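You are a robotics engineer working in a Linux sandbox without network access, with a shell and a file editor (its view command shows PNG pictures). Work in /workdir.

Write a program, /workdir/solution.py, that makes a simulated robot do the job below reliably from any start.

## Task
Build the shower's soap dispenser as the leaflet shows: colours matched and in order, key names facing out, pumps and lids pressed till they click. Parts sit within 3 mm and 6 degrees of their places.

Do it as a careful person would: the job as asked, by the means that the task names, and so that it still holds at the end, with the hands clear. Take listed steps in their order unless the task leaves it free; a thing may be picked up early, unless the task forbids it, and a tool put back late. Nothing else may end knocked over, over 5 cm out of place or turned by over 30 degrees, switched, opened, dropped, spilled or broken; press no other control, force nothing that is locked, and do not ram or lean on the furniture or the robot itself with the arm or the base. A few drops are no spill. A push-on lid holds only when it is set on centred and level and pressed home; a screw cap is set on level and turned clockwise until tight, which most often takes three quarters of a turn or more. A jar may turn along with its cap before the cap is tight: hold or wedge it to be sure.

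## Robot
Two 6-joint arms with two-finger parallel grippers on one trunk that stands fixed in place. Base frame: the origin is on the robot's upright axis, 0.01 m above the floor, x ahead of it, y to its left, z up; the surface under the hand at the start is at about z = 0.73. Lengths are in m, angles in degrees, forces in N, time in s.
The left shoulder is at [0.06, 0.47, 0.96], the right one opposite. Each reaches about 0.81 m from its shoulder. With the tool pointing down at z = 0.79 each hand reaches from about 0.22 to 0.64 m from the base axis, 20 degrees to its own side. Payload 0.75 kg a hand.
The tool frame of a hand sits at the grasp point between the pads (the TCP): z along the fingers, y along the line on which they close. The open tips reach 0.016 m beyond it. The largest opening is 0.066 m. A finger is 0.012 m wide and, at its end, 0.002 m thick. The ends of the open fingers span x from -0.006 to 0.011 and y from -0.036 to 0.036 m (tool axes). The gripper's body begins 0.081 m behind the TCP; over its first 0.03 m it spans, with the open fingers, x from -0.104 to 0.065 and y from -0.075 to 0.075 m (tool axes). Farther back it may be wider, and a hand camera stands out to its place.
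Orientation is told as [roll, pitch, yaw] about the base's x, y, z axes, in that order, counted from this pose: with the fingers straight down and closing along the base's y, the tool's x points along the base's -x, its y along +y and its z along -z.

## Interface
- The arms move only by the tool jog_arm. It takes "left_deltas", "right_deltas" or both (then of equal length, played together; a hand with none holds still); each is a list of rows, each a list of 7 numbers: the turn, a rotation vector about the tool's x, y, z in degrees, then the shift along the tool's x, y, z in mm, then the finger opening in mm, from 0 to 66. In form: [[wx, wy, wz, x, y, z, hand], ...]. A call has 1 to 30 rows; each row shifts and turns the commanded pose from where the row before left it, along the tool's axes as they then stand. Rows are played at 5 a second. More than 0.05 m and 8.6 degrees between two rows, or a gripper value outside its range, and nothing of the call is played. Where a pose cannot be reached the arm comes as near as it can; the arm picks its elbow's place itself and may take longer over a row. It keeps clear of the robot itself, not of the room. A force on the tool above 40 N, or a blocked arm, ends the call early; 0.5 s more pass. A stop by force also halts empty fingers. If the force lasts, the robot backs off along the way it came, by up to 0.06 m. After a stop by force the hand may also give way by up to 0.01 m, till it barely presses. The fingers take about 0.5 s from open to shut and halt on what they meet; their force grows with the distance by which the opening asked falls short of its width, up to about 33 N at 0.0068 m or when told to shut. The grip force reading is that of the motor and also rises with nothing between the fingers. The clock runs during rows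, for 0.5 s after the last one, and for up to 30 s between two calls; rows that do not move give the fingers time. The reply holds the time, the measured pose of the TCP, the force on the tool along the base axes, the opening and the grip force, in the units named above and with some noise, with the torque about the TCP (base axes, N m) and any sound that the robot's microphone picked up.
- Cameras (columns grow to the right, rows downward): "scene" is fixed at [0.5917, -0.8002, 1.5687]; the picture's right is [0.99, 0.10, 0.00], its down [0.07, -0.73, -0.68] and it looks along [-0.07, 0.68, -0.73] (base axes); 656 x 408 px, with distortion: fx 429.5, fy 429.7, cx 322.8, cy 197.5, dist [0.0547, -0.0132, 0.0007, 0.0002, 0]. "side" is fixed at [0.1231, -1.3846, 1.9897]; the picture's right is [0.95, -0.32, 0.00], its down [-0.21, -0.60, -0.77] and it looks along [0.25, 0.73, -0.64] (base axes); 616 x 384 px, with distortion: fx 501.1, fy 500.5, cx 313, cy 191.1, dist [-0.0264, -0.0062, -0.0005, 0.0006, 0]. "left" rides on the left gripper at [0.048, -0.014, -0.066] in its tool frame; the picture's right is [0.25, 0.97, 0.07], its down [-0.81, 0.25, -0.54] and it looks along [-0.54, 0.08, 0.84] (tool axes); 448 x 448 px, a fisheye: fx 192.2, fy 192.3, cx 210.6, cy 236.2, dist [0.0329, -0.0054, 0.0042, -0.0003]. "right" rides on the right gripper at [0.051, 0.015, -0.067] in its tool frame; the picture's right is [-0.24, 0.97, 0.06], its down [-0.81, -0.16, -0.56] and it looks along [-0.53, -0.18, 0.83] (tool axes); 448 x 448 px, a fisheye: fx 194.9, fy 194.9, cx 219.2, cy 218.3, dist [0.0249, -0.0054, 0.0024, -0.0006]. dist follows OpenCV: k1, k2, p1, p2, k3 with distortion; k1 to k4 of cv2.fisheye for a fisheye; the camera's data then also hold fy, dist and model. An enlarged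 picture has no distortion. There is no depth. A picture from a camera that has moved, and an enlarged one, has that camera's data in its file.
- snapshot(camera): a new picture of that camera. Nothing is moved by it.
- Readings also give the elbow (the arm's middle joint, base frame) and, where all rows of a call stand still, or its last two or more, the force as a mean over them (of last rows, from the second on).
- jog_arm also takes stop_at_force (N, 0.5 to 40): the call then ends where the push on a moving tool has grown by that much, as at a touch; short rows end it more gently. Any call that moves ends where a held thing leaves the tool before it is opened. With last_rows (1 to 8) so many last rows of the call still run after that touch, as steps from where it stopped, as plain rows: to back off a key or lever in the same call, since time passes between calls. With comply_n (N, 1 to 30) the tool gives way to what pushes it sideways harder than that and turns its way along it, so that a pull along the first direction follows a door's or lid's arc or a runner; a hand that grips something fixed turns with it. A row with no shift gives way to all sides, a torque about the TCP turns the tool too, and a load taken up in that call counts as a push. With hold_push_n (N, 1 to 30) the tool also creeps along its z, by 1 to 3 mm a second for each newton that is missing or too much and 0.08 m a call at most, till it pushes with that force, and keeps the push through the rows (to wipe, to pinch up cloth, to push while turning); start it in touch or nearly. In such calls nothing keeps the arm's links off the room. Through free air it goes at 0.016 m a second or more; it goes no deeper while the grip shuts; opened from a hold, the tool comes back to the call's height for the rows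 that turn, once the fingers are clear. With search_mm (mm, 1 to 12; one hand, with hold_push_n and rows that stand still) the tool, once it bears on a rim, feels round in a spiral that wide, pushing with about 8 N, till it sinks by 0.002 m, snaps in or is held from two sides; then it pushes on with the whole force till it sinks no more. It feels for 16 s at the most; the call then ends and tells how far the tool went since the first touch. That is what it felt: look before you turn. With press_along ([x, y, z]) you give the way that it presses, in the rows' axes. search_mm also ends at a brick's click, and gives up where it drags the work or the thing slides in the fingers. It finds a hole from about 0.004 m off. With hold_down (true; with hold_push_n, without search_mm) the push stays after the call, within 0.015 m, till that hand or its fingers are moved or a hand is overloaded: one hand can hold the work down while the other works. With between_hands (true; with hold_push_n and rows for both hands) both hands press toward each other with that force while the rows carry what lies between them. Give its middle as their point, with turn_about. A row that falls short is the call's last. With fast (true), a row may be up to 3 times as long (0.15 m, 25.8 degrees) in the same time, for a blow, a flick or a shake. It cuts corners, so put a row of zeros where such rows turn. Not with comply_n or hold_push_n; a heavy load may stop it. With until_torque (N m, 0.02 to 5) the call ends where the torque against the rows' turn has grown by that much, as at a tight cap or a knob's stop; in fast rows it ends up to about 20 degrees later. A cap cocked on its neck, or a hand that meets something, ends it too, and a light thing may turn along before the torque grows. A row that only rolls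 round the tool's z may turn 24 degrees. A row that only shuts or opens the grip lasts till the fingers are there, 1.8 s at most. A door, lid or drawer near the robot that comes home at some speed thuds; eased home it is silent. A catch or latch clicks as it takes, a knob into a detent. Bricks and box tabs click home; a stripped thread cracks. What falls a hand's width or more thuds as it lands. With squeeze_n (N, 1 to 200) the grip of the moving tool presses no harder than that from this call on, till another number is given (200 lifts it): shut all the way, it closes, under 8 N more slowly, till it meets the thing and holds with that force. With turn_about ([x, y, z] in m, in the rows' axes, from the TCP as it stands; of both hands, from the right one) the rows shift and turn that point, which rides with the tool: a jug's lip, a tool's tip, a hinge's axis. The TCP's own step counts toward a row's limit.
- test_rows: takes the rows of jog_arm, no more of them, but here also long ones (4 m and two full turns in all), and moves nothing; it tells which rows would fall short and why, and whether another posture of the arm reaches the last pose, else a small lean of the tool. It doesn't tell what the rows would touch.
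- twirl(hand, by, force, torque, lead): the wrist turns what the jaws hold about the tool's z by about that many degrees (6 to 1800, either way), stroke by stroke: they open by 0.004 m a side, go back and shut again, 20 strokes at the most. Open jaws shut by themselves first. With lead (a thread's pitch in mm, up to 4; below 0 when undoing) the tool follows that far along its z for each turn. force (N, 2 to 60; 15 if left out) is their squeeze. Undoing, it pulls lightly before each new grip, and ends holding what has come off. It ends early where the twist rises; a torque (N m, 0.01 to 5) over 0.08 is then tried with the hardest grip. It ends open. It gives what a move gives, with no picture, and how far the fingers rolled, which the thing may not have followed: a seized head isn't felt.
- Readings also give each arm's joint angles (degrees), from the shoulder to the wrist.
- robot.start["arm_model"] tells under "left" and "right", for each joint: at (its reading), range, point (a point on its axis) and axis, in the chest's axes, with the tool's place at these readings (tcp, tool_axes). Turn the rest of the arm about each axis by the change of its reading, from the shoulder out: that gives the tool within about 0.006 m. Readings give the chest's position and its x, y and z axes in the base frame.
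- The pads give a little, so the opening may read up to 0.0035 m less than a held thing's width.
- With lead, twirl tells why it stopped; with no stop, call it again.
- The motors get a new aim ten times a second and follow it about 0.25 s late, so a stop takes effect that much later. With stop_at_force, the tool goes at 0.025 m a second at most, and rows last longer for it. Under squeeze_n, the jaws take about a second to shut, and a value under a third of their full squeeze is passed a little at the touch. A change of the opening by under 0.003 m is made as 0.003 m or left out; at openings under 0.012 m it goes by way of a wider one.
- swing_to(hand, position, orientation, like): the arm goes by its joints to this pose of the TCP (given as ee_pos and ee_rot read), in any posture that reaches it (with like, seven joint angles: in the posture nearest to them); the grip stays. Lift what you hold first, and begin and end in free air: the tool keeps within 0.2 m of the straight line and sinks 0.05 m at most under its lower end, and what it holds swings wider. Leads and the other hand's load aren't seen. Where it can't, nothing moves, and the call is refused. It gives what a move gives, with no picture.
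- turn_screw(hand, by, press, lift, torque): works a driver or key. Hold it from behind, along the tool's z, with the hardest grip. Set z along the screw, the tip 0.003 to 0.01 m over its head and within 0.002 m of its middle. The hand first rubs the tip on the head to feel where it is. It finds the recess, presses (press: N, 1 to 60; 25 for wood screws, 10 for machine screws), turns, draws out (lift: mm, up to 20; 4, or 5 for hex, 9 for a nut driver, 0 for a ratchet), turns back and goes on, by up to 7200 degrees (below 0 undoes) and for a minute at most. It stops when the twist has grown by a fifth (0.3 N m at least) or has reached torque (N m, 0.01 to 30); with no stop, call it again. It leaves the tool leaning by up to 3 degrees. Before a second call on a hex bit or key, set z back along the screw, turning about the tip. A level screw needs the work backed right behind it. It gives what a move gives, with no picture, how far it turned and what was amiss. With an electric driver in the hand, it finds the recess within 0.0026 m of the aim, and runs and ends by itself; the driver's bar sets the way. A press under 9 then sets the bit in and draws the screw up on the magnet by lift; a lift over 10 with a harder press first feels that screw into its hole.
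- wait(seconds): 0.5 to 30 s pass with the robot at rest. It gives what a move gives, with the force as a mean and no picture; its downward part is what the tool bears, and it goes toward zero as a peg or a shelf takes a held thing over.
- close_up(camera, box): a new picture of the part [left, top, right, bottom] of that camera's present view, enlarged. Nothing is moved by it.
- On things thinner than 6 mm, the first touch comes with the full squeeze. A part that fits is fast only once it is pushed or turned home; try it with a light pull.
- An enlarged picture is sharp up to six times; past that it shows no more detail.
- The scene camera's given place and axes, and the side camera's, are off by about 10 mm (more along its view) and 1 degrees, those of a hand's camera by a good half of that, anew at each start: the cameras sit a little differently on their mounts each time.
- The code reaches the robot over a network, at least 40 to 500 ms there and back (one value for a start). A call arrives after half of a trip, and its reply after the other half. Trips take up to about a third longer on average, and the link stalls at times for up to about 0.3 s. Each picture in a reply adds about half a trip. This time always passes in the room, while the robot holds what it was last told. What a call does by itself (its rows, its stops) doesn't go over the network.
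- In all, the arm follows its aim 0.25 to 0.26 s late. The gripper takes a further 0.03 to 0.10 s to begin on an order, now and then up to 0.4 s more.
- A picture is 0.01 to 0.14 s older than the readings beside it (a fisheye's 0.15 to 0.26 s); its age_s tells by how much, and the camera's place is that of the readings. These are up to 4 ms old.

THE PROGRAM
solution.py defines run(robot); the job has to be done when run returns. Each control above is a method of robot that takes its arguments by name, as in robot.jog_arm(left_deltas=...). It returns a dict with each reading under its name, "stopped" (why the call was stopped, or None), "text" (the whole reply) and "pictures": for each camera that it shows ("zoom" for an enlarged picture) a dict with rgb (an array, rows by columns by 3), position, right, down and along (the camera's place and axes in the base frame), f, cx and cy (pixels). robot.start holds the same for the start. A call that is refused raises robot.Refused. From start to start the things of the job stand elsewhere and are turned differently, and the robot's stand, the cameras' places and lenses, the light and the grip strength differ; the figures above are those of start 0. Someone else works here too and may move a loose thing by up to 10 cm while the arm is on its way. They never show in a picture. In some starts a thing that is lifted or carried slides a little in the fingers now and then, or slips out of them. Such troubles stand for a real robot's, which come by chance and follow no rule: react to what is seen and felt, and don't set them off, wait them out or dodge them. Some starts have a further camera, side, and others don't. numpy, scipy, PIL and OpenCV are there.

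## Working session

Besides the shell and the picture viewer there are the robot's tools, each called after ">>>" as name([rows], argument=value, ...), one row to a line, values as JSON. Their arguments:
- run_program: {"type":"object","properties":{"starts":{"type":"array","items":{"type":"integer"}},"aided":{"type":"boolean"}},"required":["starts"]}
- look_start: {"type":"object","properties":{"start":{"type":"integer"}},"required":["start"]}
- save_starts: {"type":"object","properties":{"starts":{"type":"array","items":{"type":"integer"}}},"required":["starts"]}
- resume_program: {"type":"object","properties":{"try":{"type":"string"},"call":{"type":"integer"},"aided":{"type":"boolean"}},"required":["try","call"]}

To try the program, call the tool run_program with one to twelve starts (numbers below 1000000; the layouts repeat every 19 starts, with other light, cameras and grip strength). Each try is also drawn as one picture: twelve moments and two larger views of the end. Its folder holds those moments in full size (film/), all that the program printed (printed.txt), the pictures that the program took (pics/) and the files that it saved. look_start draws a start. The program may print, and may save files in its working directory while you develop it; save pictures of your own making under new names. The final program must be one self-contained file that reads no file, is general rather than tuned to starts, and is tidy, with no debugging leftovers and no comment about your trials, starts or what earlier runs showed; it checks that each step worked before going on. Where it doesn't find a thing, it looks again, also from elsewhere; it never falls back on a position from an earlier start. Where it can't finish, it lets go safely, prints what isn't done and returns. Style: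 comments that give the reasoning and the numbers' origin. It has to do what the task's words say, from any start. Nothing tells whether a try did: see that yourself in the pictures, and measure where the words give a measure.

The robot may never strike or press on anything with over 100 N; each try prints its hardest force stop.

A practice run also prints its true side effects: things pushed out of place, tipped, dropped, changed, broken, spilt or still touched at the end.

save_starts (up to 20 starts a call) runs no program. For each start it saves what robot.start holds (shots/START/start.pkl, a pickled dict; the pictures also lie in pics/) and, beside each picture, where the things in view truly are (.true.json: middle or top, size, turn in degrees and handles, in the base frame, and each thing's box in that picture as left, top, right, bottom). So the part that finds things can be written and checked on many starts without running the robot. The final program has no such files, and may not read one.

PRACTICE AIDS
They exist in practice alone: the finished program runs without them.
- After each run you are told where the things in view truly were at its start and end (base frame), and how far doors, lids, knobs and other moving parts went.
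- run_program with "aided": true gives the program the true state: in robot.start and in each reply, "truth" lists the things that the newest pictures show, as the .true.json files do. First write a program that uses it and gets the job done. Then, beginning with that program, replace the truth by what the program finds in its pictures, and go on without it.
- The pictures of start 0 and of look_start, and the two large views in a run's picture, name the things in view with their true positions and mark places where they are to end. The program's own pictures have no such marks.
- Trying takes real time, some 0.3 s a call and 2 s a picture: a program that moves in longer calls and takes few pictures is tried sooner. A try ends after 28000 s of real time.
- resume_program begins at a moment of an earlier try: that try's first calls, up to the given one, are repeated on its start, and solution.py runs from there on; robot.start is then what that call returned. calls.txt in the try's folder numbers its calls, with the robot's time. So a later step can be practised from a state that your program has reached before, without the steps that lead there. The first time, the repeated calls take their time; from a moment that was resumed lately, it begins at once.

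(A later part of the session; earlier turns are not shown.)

```bash
cd /workdir; cat runs/013_start0/out.txt; tail -n 2 runs/013_start1[01]/out.txt
```

```text
base scene 0.87 1.0 [0.507 0.011 0.74 ]
leaflet 0.61 ['green', 'orange', 'purple'] [0.198 0.258 0.002] [ 0.003 -0.005  0.011  0.002 -0.001  0.001 -0.01 ]
identify grey 0.99 [ 0.51  -0.053  0.781] ['side', 'left'] [(0.83, 'bar', 108), (0.82, 'bar', -71), (0.3, 'bar', 103), (0.29, 'bar', -76), (0.28, 'pump', -71), (0.28, 'pump', -166)]
identify grey 0.99 [ 0.51  -0.053  0.781] ['side', 'left'] [(0.31, 'bar', 103), (0.31, 'bar', -76), (0.29, 'pump', -166), (0.28, 'bar', -78), (0.27, 'pump', -71), (0.27, 'bar', -75)]
identify grey 0.99 [0.491 0.025 0.781] ['scene', 'left'] [(0.27, 'bar', -79), (0.26, 'bar', 100), (0.24, 'pump', -72), (0.23, 'pump', 9), (0.23, 'bar', 101), (0.22, 'bar', 103)]
identify grey 0.99 [ 0.518 -0.084  0.781] ['right', 'left'] [(0.34, 'bar', 103), (0.33, 'bar', 103), (0.3, 'bar', -78), (0.27, 'bar', -76), (0.25, 'pump', 114), (0.25, 'pump', 109)]
identify grey 0.99 [ 0.498 -0.006  0.781] ['left', 'scene'] [(0.3, 'bar', -79), (0.28, 'bar', -74), (0.23, 'pump', -68), (0.23, 'pump', -72), (0.22, 'pump', 8), (0.21, 'pump', 14)]
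identify grey 0.99 [0.522 0.033 0.781] ['scene', 'left'] [(0.24, 'bar', 99), (0.24, 'bar', -73), (0.24, 'bar', -79), (0.23, 'bar', -77), (0.21, 'bar', 105), (0.19, 'pump', -55)]
identify grey 0.99 [0.475 0.071 0.781] ['scene', 'right'] [(0.31, 'bar', -73), (0.29, 'bar', 108), (0.27, 'pump', 10), (0.27, 'bar', 106), (0.25, 'strainer', 0), (0.24, 'pump', 12)]
identify grey 0.99 [ 0.54  -0.041  0.781] ['scene', 'left'] [(0.3, 'bar', 102), (0.29, 'bar', 101), (0.28, 'bar', 104), (0.28, 'bar', -77), (0.25, 'pump', -74), (0.24, 'bar', -76)]
identify grey 0.99 [ 0.552 -0.087  0.781] ['scene', 'side'] [(0.29, 'bar', 103), (0.29, 'bar', 99), (0.27, 'bar', -77), (0.24, 'bar', -76), (0.22, 'pump', 95), (0.21, 'strainer', 0)]
identify grey 0.99 [ 0.53  -0.114  0.781] ['scene', 'side'] [(0.33, 'bar', -78), (0.31, 'bar', 101), (0.3, 'bar', 103), (0.26, 'pump', 91), (0.26, 'bar', -76), (0.25, 'pump', -72)]
identify green 0.99 [0.338 0.123 0.733] ['left', 'scene'] [(0.85, 'lid', 0), (0.23, 'key', 52), (0.23, 'key', 39), (0.22, 'key', -126), (0.18, 'tank', 0), (0.17, 'key', 1)]
identify green 0.87 [0.688 0.124 0.733] ['scene', 'left'] [(0.77, 'tank', 0), (0.35, 'key', 157), (0.32, 'key', 158), (0.32, 'key', -21), (0.31, 'lid', 0), (0.31, 'key', -28)]
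identify green 0.85 [ 0.741 -0.213  0.733] ['scene', 'right'] [(0.75, 'key', 147), (0.75, 'key', 146), (0.75, 'key', -32), (0.29, 'lid', 0), (0.15, 'tank', 0)]
   pale green key scene -1 0.56 0.48
   pale green key right -1 0.51 0.52
identify orange 0.75 [0.389 0.395 0.733] ['left', 'scene'] [(0.75, 'lid', 0), (0.23, 'tank', 0), (0.2, 'key', -98), (0.19, 'key', 60), (0.18, 'key', 175), (0.18, 'key', 67)]
identify orange 0.59 [0.348 0.476 0.733] ['left', 'scene'] [(0.76, 'tank', 0), (0.46, 'lid', 0), (0.41, 'key', 8), (0.38, 'key', -171), (0.35, 'key', 4), (0.34, 'key', 11)]
identify orange 0.69 [ 0.571 -0.408  0.733] ['scene', 'right'] [(0.79, 'key', 14), (0.79, 'key', -165), (0.78, 'key', 14), (0.78, 'key', -165), (0.19, 'lid', 0), (0.12, 'tank', 0)]
   pale orange key scene -1 0.45 0.0
   pale orange key right 1 0.27 0.4
calls 124 wall 341 in calls 210 cpu 116
==> runs/013_start10/out.txt <==
scale 0.9907933449850249 found 11
check valve blue valve [-3.  0.  2.] ; green push key green key [-4. -4.  7.] -1; green soap tank green tank [-4. -1.  3.] ; filling strainer green tank [-14.  85.  30.] ; check valve blue valve [-113.   -3.    3.] ; orange push key orange key [-1. -2.  4.] 1; orange soap tank orange tank [ 2. -6.  3.] ; filling strainer orange key [ 83. -43.   4.] -88; check valve blue valve [-1.  1.  3.] ; purple push key purple key [-3. -4.  5.] 0; purple soap tank purple tank [-2. -3.  3.] ; filling strainer blue valve [94. 51. -4.] ; lock bar orange key [ 83. 142.  16.] -25; soap pump purple lid [146.  28.  -2.] ; green tank lid green lid [-1. -3.  2.] ; soap pump blue valve [-36. -62.  -4.] ; calls 132 wall 357 in calls 216 cpu 123

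==> runs/013_start11/out.txt <==
   pale purple key side 1 0.7 0.48
calls 128 wall 379 in calls 235 cpu 126
```

```bash
cd /workdir && ls && wc -l src/*.py dev/*.py && cat src/a_geom.py src/b_shape.py
```

```text
dev
old
pics
runs
shots
solution.py
src
start0
    85 src/a_geom.py
   144 src/b_shape.py
   269 src/c_view.py
   102 src/d_parts.py
    64 src/e_kin.py
   168 src/f_arm.py
   162 src/g_room.py
    85 src/h_calib.py
   191 src/i_find.py
    60 dev/lib0.py
    54 dev/models0.py
    39 dev/replay.py
  1043 dev/sol012.py
    16 dev/t1.py
     7 dev/t10.py
    20 dev/t11.py
    16 dev/t12.py
    58 dev/t2.py
    35 dev/t3.py
    20 dev/t4.py
    34 dev/t5.py
    14 dev/t6.py
     5 dev/t7.py
    21 dev/t8.py
    11 dev/t9.py
    34 dev/util.py
     4 dev/v1.py
     5 dev/v2.py
    31 dev/wrap.py
    35 dev/x1.py
    17 dev/x2.py
  2849 total
import dataclasses
import functools
import itertools

import cv2
import numpy as np
from scipy.sparse.csgraph import dijkstra
from scipy.spatial import KDTree
from scipy.spatial.distance import cdist
from scipy.spatial.transform import Rotation

MM = 0.001
DEG = np.pi / 180
EX, EY, EZ = np.eye(3)


class Trouble(Exception):
    """A step did not work; the text tells what was seen or felt."""


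# ---------------------------------------------------------------- geometry
# A pose is a 4 x 4 matrix. Most of these functions also take stacks of poses.

def turn(vector):
    """Rotation matrix of a rotation vector (radians)."""
    return cv2.Rodrigues(np.array(vector, float))[0]


def turn_vector(matrix):
    return Rotation.from_matrix(matrix[..., :3, :3]).as_rotvec()


def frame(rotation=np.eye(3), place=(0, 0, 0)):
    pose = np.eye(4)
    pose[:3, :3], pose[:3, 3] = rotation, place
    return pose


def shift(places):
    poses = np.tile(np.eye(4), np.shape(places)[:-1] + (1, 1))
    poses[..., :3, 3] = places
    return poses


def rise(heights):
    return shift(np.multiply.outer(heights, EZ))


def spin(axis, angles):
    x, y, z = axis
    cross = np.array([[0, -z, y, 0], [z, 0, -x, 0], [-y, x, 0, 0], [0, 0, 0, 0]])
    angles = np.asarray(angles)[..., None, None]
    return np.eye(4) + np.sin(angles) * cross + (1 - np.cos(angles)) * (cross @ cross)


def inverse(poses):
    return np.linalg.inv(poses)


def carry(poses, points):
    """Points of a pose's own frame, in the frame that the pose is given in."""
    if np.ndim(points) == 1:
        return poses[..., :3, :3] @ points + poses[..., :3, 3]
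    return points @ np.swapaxes(poses[..., :3, :3], -1, -2) + poses[..., None, :3, 3]


def norm(vectors):
    return np.sqrt(np.einsum("...i,...i", vectors, vectors))


def unit(vectors):
    return vectors / (norm(vectors)[..., None] + 1e-12)


def difference(start, end):
    """Turn and shift that lead from one pose to another, in the axes of the first."""
    step = inverse(start) @ end
    return np.concatenate([turn_vector(step), step[..., :3, 3]], axis=-1)


def lattice(reach, step, first=EX, second=EY):
    """Offsets on a square grid in a plane, up to reach from its middle."""
    steps = np.arange(-int(reach / step), int(reach / step) + 1) * step
    offsets = (steps[:, None, None] * first + steps[:, None] * second).reshape(-1, 3)
    return offsets[norm(offsets) <= reach]


class Shape:
    """A rigid thing as edges (to find it in pictures) and solids (to hide and to hit); built in mm."""

    def __init__(self, spacing=3):
        self.spacing = spacing
        self.points, self.tangents = np.zeros((0, 3)), np.zeros((0, 3))
        self.flanks = np.zeros((0, 5))      # x, y, z, radius, slope: outline points of turned parts
        self.fillets = np.zeros((0, 10))    # point, two face normals, radius: rounded box edges
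        self.cones = np.zeros((0, 6))       # x, y, lower radius and z, upper radius and z
        self.boxes = np.zeros((0, 2, 3))    # lower and upper corner

    def steps(self, length):
        count = max(1, int(round(length / self.spacing)))
        return ((np.arange(count) + 0.5) / count)[:, None]

    def add_edge(self, points, tangents):
        self.points = np.vstack([self.points, points * MM])
        self.tangents = np.vstack([self.tangents, np.broadcast_to(tangents, points.shape)])

    def line(self, *corners):
        corners = np.array(corners, float)
        for a, b in zip(corners, corners[1:]):
            self.add_edge(a + self.steps(norm(b - a)) * (b - a), unit(b - a))
        return self

    def rings(self, *rings, x=0, y=0):
        for radius, z in rings:
            angle = 2 * np.pi * self.steps(max(2 * np.pi * radius, 16 * self.spacing))
            outward = np.cos(angle) * EX + np.sin(angle) * EY
            self.add_edge(radius * outward + (x, y, z), np.cross(EZ, outward))
        return self

    def cone(self, low, high, x=0, y=0, outline=True):
        (r0, z0), (r1, z1) = low, high
        self.cones = np.vstack([self.cones, np.array([x, y, r0, z0, r1, z1]) * MM])
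        if outline:
            flank = np.array([x, y, z0, r0, 0]) + self.steps(1.5 * (z1 - z0)) * [0, 0, z1 - z0, r1 - r0, 0]
            self.flanks = np.vstack([self.flanks, flank * MM + [0, 0, 0, 0, (r1 - r0) / (z1 - z0)]])
        return self

    def box(self, low, high, fillet=None):
        corners = np.array([low, high], float)
        inset = 0.3 * (fillet or 0) * np.array([[1], [-1]])     # keeps the solid inside its rounded edges
        self.boxes = np.vstack([self.boxes, (corners + inset)[None] * MM])
        if fillet is not None:
            middle, half = corners.mean(0), (corners[1] - corners[0]) / 2 - fillet
            for axis, p, q in itertools.product(range(3), (-1, 1), (-1, 1)):
                along, a, b = np.roll(np.eye(3), -axis, 0) * [[1], [p], [q]]
                points = middle + half * (a + b + (2 * self.steps(2 * half[axis]) - 1) * along)
                rest = np.tile(np.r_[a, b, fillet * MM], (len(points), 1))
                self.fillets = np.vstack([self.fillets, np.hstack([points * MM, rest])])
        return self

    def scaled(self, factor):
        shape = Shape()
        shape.points, shape.cones, shape.boxes = self.points * factor, self.cones * factor, self.boxes * factor
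        shape.tangents, shape.flanks = self.tangents, self.flanks * ([factor] * 4 + [1])
        shape.fillets = self.fillets * ([factor] * 3 + [1] * 6 + [factor])
        return shape

    def bounds(self):
        """Lower and upper corner of the box round all solids."""
        x, y, r0, z0, r1, z1 = self.cones.T
        r = np.maximum(r0, r1)
        corners = np.vstack([self.boxes.reshape(-1, 3), np.c_[x - r, y - r, z0], np.c_[x + r, y + r, z1]])
        return np.array([corners.min(0), corners.max(0)])

    def edges(self, eye):
        """Points on the edges and outlines, their directions, and which of them show from eye."""
        centre, radius, slope = self.flanks[:, :3], self.flanks[:, 3:4], self.flanks[:, 4:]
        to_eye = eye - centre
        cosine = (radius + slope * to_eye[:, 2:]) / (norm(to_eye[:, :2])[:, None] + 1e-9)
        points, tangents, shown = [self.points], [self.tangents], [np.ones(len(self.points), bool)]
        for side in (-1, 1):
            angle = np.arctan2(to_eye[:, 1:2], to_eye[:, :1]) + side * np.arccos(np.clip(cosine, -1, 1))
            outward = np.cos(angle) * EX + np.sin(angle) * EY
            points.append(centre + radius * outward)
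            tangents.append(unit(EZ + slope * outward))
            shown.append(abs(cosine[:, 0]) < 0.95)
        centre, a, b, radius = np.split(self.fillets, [3, 6, 9], axis=1)
        facing_a, facing_b = (((eye - centre) * n).sum(1, keepdims=True) for n in (a, b))
        points.append(centre + radius * unit(a * abs(facing_b) + b * abs(facing_a)))
        tangents.append(np.cross(a, b))
        shown.append((facing_a * facing_b)[:, 0] < 0)
        points = np.vstack(points)
        return points, np.vstack(tangents), np.concatenate(shown) & ~self.hides(eye, points, -0.3 * MM)

    def hides(self, eye, points, grow):
        """Whether a solid, grown on all sides, lies between eye and each point."""
        ray = (points - eye)[:, None] + 1e-12
        hidden = np.zeros(len(points), bool)
        if len(self.boxes):
            a, b = (self.boxes[:, 0] - grow - eye) / ray, (self.boxes[:, 1] + grow - eye) / ray
            hidden |= (np.minimum(a, b).max(2).clip(0) < np.maximum(a, b).min(2).clip(None, 1)).any(1)
        if len(self.cones):
            x, y, r0, z0, r1, z1 = self.cones.T
            dx, dy, dz = np.moveaxis(ray, 2, 0)
            a, b = (z0 - grow - eye[2]) / dz, (z1 + grow - eye[2]) / dz
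            near, far = np.minimum(a, b).clip(0), np.maximum(a, b).clip(None, 1)
            slope = (r1 - r0) / (z1 - z0)
            x, y, r, dr = eye[0] - x, eye[1] - y, r0 + grow + slope * (eye[2] - z0), slope * dz
            deepest = (-(x * dx + y * dy - r * dr) / (dx * dx + dy * dy - dr * dr + 1e-15)).clip(near, far)
            for t in (near, far, deepest):
                hidden |= ((near < far) & (np.hypot(x + t * dx, y + t * dy) < r + t * dr)).any(1)
        return hidden

    def distance(self, points):
        """Distance of points from the solids; below zero inside."""
        points = points[..., None, :]
        nearest = np.full(points.shape[:-2], np.inf)
        if len(self.boxes):
            gap = np.maximum(self.boxes[:, 0] - points, points - self.boxes[:, 1])
            nearest = (norm(gap.clip(0)) + gap.max(-1).clip(None, 0)).min(-1)
        if len(self.cones):
            x, y, r0, z0, r1, z1 = self.cones.T
            out = np.hypot(points[..., 0] - x, points[..., 1] - y) - np.maximum(r0, r1)
            over = np.maximum(z0 - points[..., 2], points[..., 2] - z1)
            gap = np.hypot(out.clip(0), over.clip(0)) + np.maximum(out, over).clip(None, 0)
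            nearest = np.minimum(nearest, gap.min(-1))
        return nearest


def fill(low, high, radius=np.inf):
    """Balls (x, y, z, radius) that fill a box; a quarter too large, so that they reach into its corners."""
    low, high = np.array([low, high], float)
    radius = min(radius, *(high - low) / 2)
    rows = [np.linspace(a + radius, b - radius, int(np.ceil((b - a - 2.1 * radius) / (1.6 * radius))) + 1)
            for a, b in zip(low, high)]
    return np.array(list(itertools.product(*rows, [1.25 * radius])))


def carry_balls(poses, balls):
    centres = carry(poses, balls[:, :3])
    return np.concatenate([centres, np.broadcast_to(balls[:, 3:], centres.shape[:-1] + (1,))], axis=-1)


def behind_balls(eye, points, balls):
    """For each point and ball: whether the ball lies between eye and the point."""
    centres = balls[:, :3] - eye
    along = unit(points - eye) @ centres.T
    return (norm(centres) ** 2 - along ** 2 < balls[:, 3] ** 2) & (along > 0) & (along < norm(points - eye)[:, None])
```

```bash
cd /workdir && cat src/c_view.py src/d_parts.py
```

```text
class Unknown:
    """A pose that is to be found: what was believed beforehand, how far off that may be, and its best value."""

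    def __init__(self, pose, degrees, millimetres, size=0):
        self.prior, self.pose, self.offset = pose, pose, np.zeros(7)
        self.allow(degrees, millimetres, size)

    def allow(self, degrees, millimetres, size=0):
        self.spread = np.r_[np.ones(3) * degrees * DEG, np.ones(3) * millimetres * MM, size]

    def move(self, step):
        self.offset = self.offset + step
        self.pose = self.prior @ frame(turn(self.offset[:3]) * (1 + self.offset[6]), self.offset[3:6])


def product(chain):
    """The pose at the end of a chain of poses and Unknowns."""
    return functools.reduce(np.matmul, [getattr(link, "pose", link) for link in chain], np.eye(4))


class Thing:
    """A shape at a place: in the room, or in the tool frame of the arm that holds it."""

    def __init__(self, shape, pose, degrees=0, millimetres=0):
        self.shape, self.holder = shape, None
        self.believe(pose, degrees, millimetres)

    def believe(self, pose, degrees, millimetres, size=0, about=None):
        """Take this as its pose; the spreads hold in the frame `about`, by default upright at its middle."""
        about = shift(carry(pose, self.shape.bounds.mean(0))) if about is None else about
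        self.place, self.rest = Unknown(about, degrees, millimetres, size), inverse(about) @ pose

    @property
    def chain(self):
        return (self.holder.chain if self.holder else []) + [self.place, self.rest]

    @property
    def pose(self):
        return product(self.chain)

    @property
    def middle(self):
        return carry(self.pose, self.shape.bounds.mean(0))

    @property
    def radius(self):
        return norm(np.ptp(self.shape.bounds, axis=0)) / 2

    def corners(self, margin=0.0):
        return carry(self.pose, np.array(list(itertools.product(*(self.shape.bounds + [[-margin], [margin]]).T))))

    def hull(self, margin):
        """Points that lie a margin round it."""
        points = np.vstack([self.shape.points, self.shape.fillets[:, :3]])[::2]
        return carry(self.pose, (points[:, None] + margin * np.r_[np.eye(3), -np.eye(3)]).reshape(-1, 3))


# ---------------------------------------------------------------- pictures

class View:
    """One picture with its lens; chain leads from the room to the camera, and balls stand for the robot."""

    def __init__(self, picture, camera=None, chain=None, balls=np.zeros((0, 4))):
        self.rgb = np.ascontiguousarray(picture["rgb"])
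        self.size = np.array(self.rgb.shape[1::-1])
        self.focal = np.array([picture["f"], picture.get("fy", picture["f"])], float)
        self.centre = np.array([picture["cx"], picture["cy"]], float)
        self.fisheye = picture.get("model") == "fisheye"
        self.dist = np.r_[picture.get("dist", []), np.zeros(5)][:5]
        axes = np.column_stack([picture[name] for name in ("right", "down", "along")])
        self.chain = chain or [frame(turn(turn_vector(axes)), picture["position"])]
        self.camera, self.balls = camera, balls

    @property
    def pose(self):
        return product(self.chain)

    @property
    def eye(self):
        return self.pose[:3, 3]

    def project(self, points):
        """Pixels of points that are given in the camera's frame."""
        xy, z = points[..., :2], points[..., 2:]
        if self.fisheye:
            radius = norm(xy)[..., None] + 1e-12
            angle = np.arctan2(radius, z)
            xy = xy / radius * angle * np.polyval(np.r_[self.dist[3::-1], 1], angle.clip(0, 1.5) ** 2)
        else:
            k1, k2, p1, p2, k3 = self.dist
            xy = xy / z.clip(1e-6)
            r2 = (xy ** 2).sum(-1, keepdims=True).clip(0, 2)
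            xy = xy * (np.polyval([k3, k2, k1, 1], r2) + 2 * xy.clip(-2, 2) @ [[p2], [p1]]) + r2 * [p2, p1]
        return xy * self.focal + self.centre

    def pixels(self, points):
        return self.project(carry(inverse(self.pose), points))

    def inside(self, pixels, border=2):
        inside = ((pixels >= border) & (pixels <= self.size - 1 - border)).all(-1)
        # A fisheye's image circle ends 1.14 focal lengths from its centre.
        return inside & (norm((pixels - self.centre) / self.focal) < 1.1) if self.fisheye else inside

    def box_round(self, points):
        """The box whose enlargement just holds the points, at seven times at most; None if none is in view."""
        points = carry(inverse(self.pose), points[self.inside(self.pixels(points))])
        if not len(points):
            return None
        flat = points[:, :2] / points[:, 2:]
        low, high, whole = flat.min(0), flat.max(0), self.size / self.focal
        half = whole / 2 * max(*(high - low) / whole, 1 / 7)
        # The enlargement is the undistorted rectangle round the box's corners.
        corners = self.project(np.c_[(low + high) / 2 + half * [[-1, -1], [1, -1], [-1, 1], [1, 1]], np.ones(4)])
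        low, high = np.sort(corners, axis=0)[1:3]
        low = low.clip(0, self.size - 24)
        return np.r_[low, high.clip(low + 24, self.size)].round().astype(int).tolist()

    def shows(self, points, things=()):
        """Which points are in the picture and hidden neither by the robot nor by one of the things."""
        eye, shown = self.eye, self.inside(self.pixels(points))
        shown[shown] = ~behind_balls(eye, points[shown], self.balls).any(1)
        for thing in things:
            near = shown & behind_balls(eye, 2 * points - eye, np.r_[thing.middle, thing.radius][None])[:, 0]
            if near.any():
                local = inverse(thing.pose)
                shown[near] = ~thing.shape.hides(carry(local, eye), carry(local, points[near]), 0.7 * MM)
        return shown

    @functools.lru_cache(maxsize=60)
    def gradient(self, level):
        """Colour gradients along columns and rows, of the picture halved `level` times."""
        image = self.rgb.astype(np.float32)
        for _ in range(level):
            image = cv2.pyrDown(image)
        image = cv2.GaussianBlur(image, (0, 0), 0.7)
        return [cv2.Scharr(image, -1, *axis) / 32 for axis in ((1, 0), (0, 1))]

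    def edge_maps(self, level):
        """How clearly an edge runs at each pixel, for eight directions of its normal."""
        maps = np.dstack([edge_score(*self.gradient(level), float(np.cos(angle)), float(np.sin(angle)))[0]
                          for angle in np.arange(8) * np.pi / 8])
        return np.pad(cv2.GaussianBlur(maps, (0, 0), 0.6)[1:-1, 1:-1], ((1, 1), (1, 1), (0, 0)))


def edge_score(gx, gy, nx, ny):
    """0..1 for an edge across the normal (half at 4 grey levels a pixel, above the grain), and its steepness."""
    across, along = norm(gx * nx + gy * ny) ** 2 / 3, norm(gx * ny - gy * nx) ** 2 / 3
    strength = np.sqrt(np.maximum(across - 4 * along - 1, 0))
    return strength / (strength + 4), np.sqrt(across)


class Sighting:
    """A thing in a view: ties the poses in both chains to the edges that the picture shows."""

    def __init__(self, view, thing, others=()):
        self.view, self.shape, self.chain = view, thing.shape, thing.chain
        self.others = [other for other in others if other is not thing]
        self.outline()

    def in_camera(self):
        return inverse(self.view.pose) @ product(self.chain)

    def outline(self):
        """Choose the model's edge points that should show, with their pixels and normals."""
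        pose = self.in_camera()
        eye = inverse(pose)[:3, 3]
        points, tangents, facing = self.shape.edges(eye)
        points, tangents = points[facing], tangents[facing]
        pixels = self.view.project(carry(pose, points))
        step = self.view.project(carry(pose, points + tangents * MM)) - pixels
        per_mm = self.view.focal[0] * MM / norm(points - eye)
        shown = (norm(step) > 0.25 * per_mm) & self.view.shows(carry(product(self.chain), points), self.others)
        self.points, self.pixels, self.share = points[shown], pixels[shown], shown.sum() / max(len(shown), 1)
        self.normals = unit(step[shown]) @ [[0, 1], [-1, 0]]
        # An edge is found to 0.4 pixels, and the models are true to 0.2 mm.
        self.noise = np.hypot(0.4, 0.2 * per_mm[shown])

    def flow(self):
        """How each point's pixel moves with the room's x, y and z."""
        points = carry(product(self.chain), self.points)[:, None] + 1e-5 * np.eye(4, 3)
        pixels = self.view.pixels(points.reshape(-1, 3)).reshape(-1, 4, 2)
        return (pixels[:, :3] - pixels[:, 3:]) / 1e-5

    def sweep(self, offsets, step):
        """How many of the points would lie on an edge, with the thing shifted by each offset (step apart)."""
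        if not len(self.points):
            return np.zeros(len(offsets))
        flow = self.flow()
        level = int(np.clip(np.log2(norm(flow).max(1).mean() * step) + 0.3, 0, 4))
        maps = self.view.edge_maps(level)
        pixels = np.round((self.pixels[:, None] + offsets @ flow) / 2 ** level).astype(int)
        directions = np.round(np.arctan2(*self.normals.T[::-1]) * 8 / np.pi).astype(int) % 8
        return maps[pixels[..., 1].clip(0, maps.shape[0] - 1), pixels[..., 0].clip(0, maps.shape[1] - 1),
                    directions[:, None]].sum(0)

    def search(self, reach):
        """Collect the picture's edges along each point's normal."""
        self.outline()
        self.offsets, self.scores = np.zeros((2, len(self.points), 1))
        if len(self.points):
            steps = np.arange(-int(reach) - 1, int(reach) + 2)
            track = (self.pixels[:, None] + steps[:, None] * self.normals[:, None]).astype(np.float32)
            gx, gy = (cv2.remap(g, track, None, cv2.INTER_CUBIC) for g in self.view.gradient(0))
            score, height = edge_score(gx, gy, *self.normals.T[:, :, None, None])
            before, peak, after = height[:, :-2], height[:, 1:-1], height[:, 2:]
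            self.scores = score[:, 1:-1] * (peak > before) * (peak >= after)
            self.offsets = steps[1:-1] + ((after - before) / (2 * (2 * peak - before - after).clip(1e-6))).clip(-1, 1)

    def misfit(self, slack):
        """Each point's distance in pixels from its likeliest edge, and that match's weight."""
        moved = self.view.project(carry(self.in_camera(), self.points)) - self.pixels
        errors = (moved * self.normals).sum(1)[:, None] - self.offsets
        weights = self.scores * np.exp(-0.5 * (errors / np.maximum(slack, 2 * self.noise)[:, None]) ** 2)
        best = np.arange(len(errors)), weights.argmax(1)
        return errors[best], weights[best]

    def slopes(self, free):
        """How each point's error changes with each free pose: with its turn, shift and size, per spread."""
        points, pull = carry(product(self.chain), self.points), (self.flow() * self.normals[:, None]).sum(2)
        slopes = {}
        for sign, chain in ((1, self.chain), (-1, self.view.chain)):
            for i, link in enumerate(chain):
                if isinstance(link, Unknown) and link in free:
                    pose = product(chain[:i]) @ link.prior @ shift(link.offset[3:6])
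                    lever, local = carry(inverse(pose), points), sign * pull @ pose[:3, :3]
                    slope = np.c_[np.cross(lever, local), local, (lever * local).sum(1)] * link.spread
                    slopes[link] = slopes.get(link, 0) + slope
        return slopes


def fit(sightings, free, slacks=(5, 2.5, 0)):
    """Move the free poses till the models' edges lie on the pictures'; slacks are the pixels of play in each round."""
    slots = {unknown: np.arange(7 * i, 7 * i + 7) for i, unknown in enumerate(dict.fromkeys(free))}
    for slack in slacks:
        for sighting in sightings:
            sighting.search(2.5 * slack + 4)
        for _ in range(4):
            matrix = np.eye(7 * len(slots))
            vector = np.concatenate([unknown.offset / (unknown.spread + 1e-12) for unknown in slots])
            for sighting in sightings:
                slopes = len(sighting.points) and sighting.slopes(slots)
                if slopes:
                    errors, weights = sighting.misfit(slack)
                    # Neighbouring points err alike, so six of them count as one.
                    weights = weights / sighting.noise ** 2 / 6
                    slot, slope = np.concatenate([slots[u] for u in slopes]), np.hstack(list(slopes.values()))
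                    matrix[np.ix_(slot, slot)] += slope.T * weights @ slope
                    vector[slot] += slope.T @ (weights * errors)
            step = -np.linalg.solve(matrix, vector)
            for unknown, slot in slots.items():
                unknown.move(step[slot] * unknown.spread)


def quality(sightings):
    """Share of the expected edge points that lie on an edge; few points prove little, so ten are added."""
    return sum((s.misfit(0)[1] > 0.2).sum() for s in sightings) / (sum(len(s.points) for s in sightings) + 10)


def sweep(views, shape, poses, offsets, step, others=()):
    """For each of the poses, its best shifted copy with a score; the best first."""
    found = []
    for pose in poses:
        sightings = [Sighting(view, Thing(shape, pose), others) for view in views]
        scores = sum(s.sweep(offsets, step) for s in sightings) / (sum(len(s.points) for s in sightings) + 20)
        found.append((scores.max(), shift(offsets[scores.argmax()]) @ pose))
    return sorted(found, key=lambda entry: -entry[0])


# ---------------------------------------------------------------- the dispenser's parts
# Sizes in mm, measured in enlarged pictures. All parts share one scale, which is found at the start.
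# Each part's frame is under its middle as it sits in the dispenser: x to the right, y to the back, z up.
DECK, PITCH = 48.5, 76


def base_shape():
    shape = Shape(5).box((-137, -59.5, 0), (137, 42, 6), 1).box((-130, 28, 6), (130, 33, 70), 1)
    shape.box((-130, -52, 36), (130, 28, DECK)).box((-130, -40, 6), (130, 28, 38))
    shape.line((-130, 28, DECK), (-130, -52, DECK), (130, -52, DECK), (130, 28, DECK))
    shape.line((-130, -52, 36), (130, -52, 36))
    for x in (-PITCH, 0, PITCH):
        slot = [(x - 19.7, -46.3, DECK), (x + 19.7, -46.3, DECK), (x + 19.7, -31.4, DECK), (x - 19.7, -31.4, DECK)]
        shape.rings((12.8, DECK), x=x).line(*slot, slot[0])
    for x in (-120, 120):
        shape.cone((7, DECK), (7, 180), x=x).cone((4, 180), (4, 197), x=x).cone((4, 197), (2, 201), x=x)
        shape.rings((7, 180), (2, 201), x=x)
    return shape


def leaflet_shape():
    """The card with its grid of panels, standing upright and facing -y."""
    shape = Shape(12).box((-207, 0.5, 0), (207, 4, 296))
    shape.line((-207, 0, 0), (207, 0, 0), (207, 0, 296), (-207, 0, 296), (-207, 0, 0))
    for z in (7.5, 93, 179, 265):
        shape.line((-198, 0, z), (198, 0, z))
    for x, low in ((-198, 7.5), (-99, 93), (0, 7.5), (99, 93), (198, 7.5)):
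        shape.line((x, 0, low), (x, 0, 265))
    return shape


def turned(spacing, *sections):
    """A turned part from its sections, each a run of (radius, z) corners."""
    shape = Shape(spacing)
    for section in sections:
        for low, high in zip(section, section[1:]):
            shape.cone(low, high)
    return shape


def part_shapes():
    pump = turned(2.5, [(10.5, 0), (12, 1.5), (12, 16)], [(19, 16), (19, 37)], [(13, 37), (13, 49.5)])
    pump.rings((10.5, 0), (19, 16), (19, 21), (19, 25), (19, 37), (13, 49.5), (8, 49.5))
    valve = turned(2, [(7.3, 0), (7.3, 9)], [(11.7, 9), (11.7, 11.5)], [(6.5, 11.5), (6.5, 22), (4.5, 25.2)])
    valve.rings((7.3, 0), (11.7, 9), (11.7, 11.5), (4.5, 25.2))
    key = Shape(2.5).box((-23.7, -8.7, 10), (23.7, 8.7, 38), 2.5).box((-19, -6.7, 0), (19, 6.7, 11), 0)
    tank = turned(4, [(24.8, 0), (24.8, 90.5)]).rings((24.8, 0), (24.8, 90.5), (22, 90.5))
    strainer = turned(3, [(17, 0), (19.5, 22)], [(24.3, 22), (24.3, 24.5)], [(5.5, 24.5), (5.5, 35), (4.5, 36.5)])
    strainer.rings((17, 0), (24.3, 22), (24.3, 24.5), (20, 24.5), (4.5, 36.5))
    lid = turned(3, [(27.7, 0), (27.7, 27.8), (26.5, 29)]).rings((27.7, 0), (27.3, 28.6))
    bar = Shape(5).box((-108, -9.5, 0), (108, 9.5, 13), 0.7)
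    for x in (-120, 120):
        bar.cone((13, 0), (13, 13), x=x).rings((13, 0), (13, 13), (5, 13), x=x)
    return dict(pump=pump, valve=valve, key=key, tank=tank, strainer=strainer, lid=lid, bar=bar)


SOAPS = ("green", "orange", "purple")


@dataclasses.dataclass(eq=False)
class Kind:
    name: str
    colours: tuple
    seat: tuple         # y and z of its place on the base
    entry: float        # how far above its place it meets the narrow part of its seat
    clear: float        # how far above its place it is free of its seat
    holds: tuple        # where to grip: height, width, and the axis along which the fingers close
    tumbles: tuple      # the turns about its x, in degrees, in which it can lie on a table; the usual one first
    round: bool = True
    clicks: bool = False


# In the order of the leaflet's steps.
KINDS = (Kind("pump", ("grey",), (0, 32.5), 16, 16, ((29, 38, EY), (24.75, 49.5, EZ)), (90, 0, 180), clicks=True),
         Kind("valve", ("blue",), (0, 73), 9, 9, ((19, 13, EY),), (0, 64, 116)),
         Kind("key", SOAPS, (-38.85, 38.5), 10, 10, ((26, 17.4, EY), (26, 47.4, EX)), (0, 90, 180, 270), round=False),
         Kind("tank", SOAPS, (0, 69.5), 15, 29, ((68, 49.6, EY),), (0, 90)),
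         Kind("strainer", ("grey",), (0, 138), 22, 22, ((31.5, 11, EY),), (0, 72, 149)),
         Kind("lid", SOAPS, (0, 150.5), 12, 24, ((17, 55.4, EY),), (0, 90, 180), clicks=True),
         Kind("bar", ("grey",), (0, 180), 21, 21, ((8, 19, EY),), (0, 90), round=False))


class Part(Thing):
    def __init__(self, kind, colour, shape, pose):
        super().__init__(shape, pose)
        self.kind, self.colour, self.seated = kind, colour, False

    def __str__(self):
        return f"{self.colour} {self.kind.name}"


def resting_poses(kind, shape, tumbles, step):
    """The part lying with its middle over a table's origin, in these tumbles and turned in steps of degrees."""
    poses = []
    for tumble in tumbles:
        pose = spin(EX, tumble * DEG) @ shift(-shape.bounds.mean(0))
        outermost = shape.points if kind.round else np.array(list(itertools.product(*shape.bounds.T)))
        yaws = [0] if kind.round and tumble % 180 == 0 else np.arange(0, 360, step)
        poses.extend(spin(EZ, np.multiply(yaws, DEG)) @ rise(-carry(pose, outermost)[:, 2].min()) @ pose)
    return np.array(poses)
```

```bash
cd /workdir && cat src/e_kin.py src/f_arm.py
```

```text
# ---------------------------------------------------------------- the arms' geometry
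# Waist, shoulder, elbow, forearm roll, wrist, tool roll: each joint's axis and the link that follows
# it along z, from robot.start["arm_model"]. Shoulder and elbow read CRANK off these straight links.
AXES = (EZ, EY, EY, EZ, EY, EZ)
LINKS = (0, 0.30586, 0.3, 0, 0, 0.19975)
CRANK = np.array([0, 11.23, -11.23, 0, 0, 0]) * DEG


def link_poses(joints):
    """The pose of each link's far end, seen from the shoulder; the last one is the tool's."""
    poses = [np.eye(4)]
    for axis, length, angles in zip(AXES, LINKS, np.moveaxis(joints, -1, 0)):
        poses.append(poses[-1] @ spin(axis, angles) @ frame(place=EZ * length))
    return poses[1:]


def joints_for(tools):
    """Joint angles for tool poses, with the elbow up; out of reach the elbow comes out straight."""
    _, upper, fore, _, _, hand = LINKS
    x, y, z = np.moveaxis(carry(tools, -hand * EZ), -1, 0)
    elbow = np.arccos(np.clip((x * x + y * y + z * z - upper ** 2 - fore ** 2) / (2 * upper * fore), -1, 1))
    waist = np.arctan2(y, x)
    shoulder = np.arctan2(np.hypot(x, y), z) - np.arctan2(fore * np.sin(elbow), upper + fore * np.cos(elbow))
    rest = spin(EY, -shoulder - elbow) @ spin(EZ, -waist) @ tools
    return np.stack([waist, shoulder, elbow, np.arctan2(rest[..., 1, 2], rest[..., 0, 2]),
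                     np.arccos(rest[..., 2, 2].clip(-1, 1)), np.arctan2(rest[..., 2, 1], -rest[..., 2, 0])], axis=-1)


def jacobian(joints, point=np.zeros(3)):
    """How the tool turns (rows 0 to 2) and a point of it moves (rows 3 to 5) with each joint."""
    poses = link_poses(joints)
    axes = [pose[:3, :3] @ axis for pose, axis in zip(poses, AXES)]
    pivots = [np.zeros(3)] + [pose[:3, 3] for pose in poses[:-1]]
    return np.hstack([axes, np.cross(axes, carry(poses[-1], point) - pivots)]).T


def joint_margin(joints):
    """Degrees left to the joints' ends, where a straight elbow or wrist (they steer badly) counts as an end."""
    low, high = np.array([[-110, -60, 20, -170, 12, -170], [110, 78, 150, 170, 121, 170]])
    return np.minimum(joints / DEG - low, high - joints / DEG).min(-1)


def finger_balls():
    """A finger: a triangle that tapers to its tip; y counts from the gripping face (mm, from outlines)."""
    stations = np.array([(-81, -20, 20, 8, 28), (-50, -25, 26, 8, 27), (-20, -16, 18, 4, 19), (0, -9, 13, 0, 9),
                         (16, -3, 8, 0, 3)])
    balls = []
    for z in (-72, -58, -45, -32, -21, -12, -5, 1, 6, 9.5, 12.5, 14.5):
        left, right, inner, outer = (np.interp(z, stations[:, 0], column) for column in stations.T[1:])
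        half = (outer - inner) / 2
        balls.append(fill((left, inner, z - half), (right, outer, z + half)))
    return np.vstack(balls) * MM


FINGER = finger_balls()
# Rail, motor, the block on top of the hand with its bracket, and the wrist, in the tool frame (mm).
HAND = np.vstack([fill((-40, -76, -108), (33, 76, -80)), fill((-40, -26, -150), (28, 26, -104)),
                  fill((-114, -23, -139), (-64, 23, -94), 14), fill((-70, -16, -137), (-36, 16, -108)),
                  fill((-28, -28, -228), (28, 28, -135))]) * MM
LIMB = fill((-32, -32, -330), (32, 32, 0)) * MM
PAD_X = 2.5 * MM        # the fingertips' middle lies this far along the tool's x
WIDEST = 66 * MM


# ---------------------------------------------------------------- moving an arm

FINGERS_DOWN = np.diag([-1.0, 1, -1])
STIFFNESS = np.array([43, 265, 227, 78, 37, 10.4])      # N m per radian that a joint is held off its aim


def play(joints):
    """How far each joint's aim lies from the joint against sag, and how much farther against friction.

    Both were measured by moving the joints to and fro; they grow with the weight (N m) that they bear.
    """
    elbow = 3.75 * np.sin(joints[1] + joints[2])
    shoulder = elbow + 5.9 * np.sin(joints[1])
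    sag = np.array([0, -0.2 - 0.145 * shoulder, -0.2 * elbow, 0, 0.13, 0])
    friction = np.array([0.22, 0.25 + 0.07 * shoulder, 0.5, 0.17, 0.16, 0.2])
    return sag * DEG, friction * DEG


class Arm:
    """One arm with its camera. Joints and poses are the true ones: the readings with their errors taken out."""

    def __init__(self, robot, side):
        self.robot, self.side = robot, side
        self.mirror = np.array([-1, 1, 1, -1, 1, -1] if side == "left" else [1] * 6)
        self.shoulder = shift(np.add(robot.start["arm_model"][side]["point"][1], robot.start["chest position"]).round(3))
        self.read(robot.start)
        # The readings' errors stay the same through a start: the arm's stand, the joints' zeros and the
        # camera's mount. What these leave unexplained at one place is the drift.
        self.stand = Unknown(self.shoulder, 1, 4)
        self.zeros = [Unknown(np.eye(4), axis * 3, 0) for axis in AXES]
        told = inverse(self.shoulder @ link_poses(self.reading)[-1]) @ View(robot.start["pictures"][side]).pose
        self.mount = Unknown(told, 0.5, 4)
        self.forget_drift()
        self.aim, self.aim_known = self.reading, False      # the joints that were last commanded
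        self.leaning = np.zeros(6)                          # the way that each joint last moved
        self.trim = np.zeros(6)                             # what play() was last seen to miss
        self.opening, self.held = WIDEST, None

    def forget_drift(self):
        self.drift = Unknown(np.eye(4), 0.15, 0.7)

    def read(self, reply):
        """Take in a reply. Joints read to 0.1 degrees only, so the finer tool position refines them."""
        def value(name):
            return np.array(reply[f"{self.side}_{name}"], float)
        joints = np.delete(value("joint angles"), 2) * self.mirror * DEG + CRANK
        tool = self.shoulder @ link_poses(joints)[-1]
        axes = Rotation.from_euler("xyz", value("ee_rot") * DEG).as_matrix() @ FINGERS_DOWN
        error = np.r_[turn_vector(axes @ tool[:3, :3].T), value("ee_pos") - tool[:3, 3], np.zeros(6)]
        noise = np.array([0.04 * DEG] * 3 + [0.1 * MM] * 3 + [0.04 * DEG] * 6)
        slopes = np.vstack([jacobian(joints), np.eye(6)])
        self.reading = joints + np.linalg.lstsq(slopes / noise[:, None], error / noise, rcond=None)[0]
        self.width, self.force, self.text = float(value("grip_width")), value("wrist_force"), reply["text"]

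    @property
    def offsets(self):
        return np.array([zero.offset[:3] @ axis for zero, axis in zip(self.zeros, AXES)])

    @property
    def joints(self):
        return self.reading + self.offsets

    @property
    def chain(self):
        links = zip(map(spin, AXES, self.reading), self.zeros, rise(LINKS))
        return [self.stand, *itertools.chain(*links), self.drift]

    @property
    def tool(self):
        return self.tool_at(self.joints)

    def tool_at(self, joints):
        return self.stand.pose @ link_poses(joints)[-1] @ self.drift.pose

    def solve(self, tools):
        return joints_for(inverse(self.stand.pose) @ tools @ inverse(self.drift.pose))

    def balls(self, joints, opening, load=None, camera=True):
        """The arm as balls in the room; load is a shape with its pose in the tool frame."""
        finger = FINGER + [0, opening / 2, 0, 0]
        hand = [finger, finger * [1, -1, 1, 1], HAND]
        if camera:      # a 16 mm cube behind the lens, on a stalk from the rail
            body = np.r_[carry(self.mount.pose, -9 * MM * EZ), 16 * MM]
            hand.append(np.linspace(body, [30 * MM, body[1], -90 * MM, 10 * MM], 3))
        if load:
            hand.append(carry_balls(load[1], fill(*load[0].bounds)))
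        poses = self.stand.pose @ link_poses(joints)
        parts = zip(poses[[5, 2, 1]], (np.vstack(hand), LIMB, LIMB))
        return np.concatenate([carry_balls(pose, balls) for pose, balls in parts], axis=-2)

    @property
    def load(self):
        return self.held and (self.held.shape, product(self.held.chain[-2:]))

    def command(self, aims, **options):
        """Play one row for each of these aims."""
        poses = link_poses(np.array([self.aim, *aims]))[-1]
        steps = difference(poses[:-1], poses[1:]) / np.repeat([DEG, MM], 3)
        rows = np.c_[steps, np.full(len(steps), self.opening / MM)].round(4).tolist()
        for first in range(0, len(rows), 30):
            reply = self.robot.jog_arm(**{f"{self.side}_deltas": rows[first:first + 30]}, **options)
            self.read(reply)
            self.aim = aims[:first + 30][-1]
            if reply["stopped"]:
                self.aim, self.aim_known = self.reading + play(self.reading)[0], False
                raise Trouble(f"the {self.side} arm was stopped: {reply['stopped']}")

    def fix_aim(self):
        """Rows count from the commanded pose, which no reading tells; a swing on the spot sets it."""
        aim = self.reading + play(self.reading)[0]
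        tool = self.shoulder @ link_poses(aim)[-1]
        angles = Rotation.from_matrix(tool[:3, :3] @ FINGERS_DOWN).as_euler("xyz") / DEG
        like = np.insert((aim - CRANK) * self.mirror / DEG, 2, 0)
        self.read(self.robot.swing_to(hand=self.side, position=tool[:3, 3].tolist(), orientation=angles.tolist(),
                                      like=like.tolist()))
        self.aim, self.aim_known, self.leaning, self.trim = aim, True, np.zeros(6), np.zeros(6)

    def aim_for(self, joints):
        sag, friction = play(joints)
        return joints - self.offsets + sag + self.leaning * friction + self.trim

    def follow(self, path, free=True):
        """Move through these joints, a row each, with each joint led by its friction.

        In free air, what the arm then misses its goal by is made up for in the next move.
        """
        aims, last = [], self.joints
        for joints in path:
            moving = abs(joints - last) > 0.02 * DEG
            self.leaning = np.where(moving, np.sign(joints - last), self.leaning)
            if not aims:
                aims.append(self.aim_for(last))
            aims.append(self.aim_for(joints))
            last = np.where(moving, joints, last)
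        self.command(aims + aims[-1:])      # the still row lets the fisheye's late picture catch up
        if free:
            self.trim = (self.trim + path[-1] - self.joints).clip(-DEG, DEG)

    def line(self, tool, step=8 * MM, free=True):
        """Move the tool straight to a pose nearby, by step a row."""
        start = self.tool
        way = difference(start, tool)
        count = int(max(norm(way[3:]) / step, norm(way[:3]) / (3 * DEG))) + 1
        shares = np.arange(1, count + 1) / count
        path = self.solve(np.array([start @ frame(turn(way[:3] * share), way[3:] * share) for share in shares]))
        if joint_margin(path).min() < -5 or abs(np.diff([self.joints, *path], axis=0)).max() > 20 * DEG:
            raise Trouble(f"the {self.side} arm cannot go straight on from here")
        self.follow(path, free)

    def settle(self, tool, within, point=np.zeros(3), tries=5):
        """Correct until a point of the tool is where this pose puts it.

        The robot follows a commanded turn only to about 0.3 degrees, so that much of it is left alone.
        """
        for _ in range(tries):
            now = self.tool
            miss, twist = carry(tool, point) - carry(now, point), turn_vector(tool @ inverse(now))
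            if norm(miss) < within and norm(twist) < 0.8 * DEG:
                return True
            twist *= max(0.0, 1 - 0.3 * DEG / (norm(twist) + 1e-9))
            self.follow([self.solve(frame(turn(twist), carry(tool, point)) @ shift(-carry(now, point)) @ now)])
        return False

    def grip(self, opening, **options):
        self.opening = float(np.clip(opening, 0, WIDEST))
        self.command([self.aim] * 2, **options)
```

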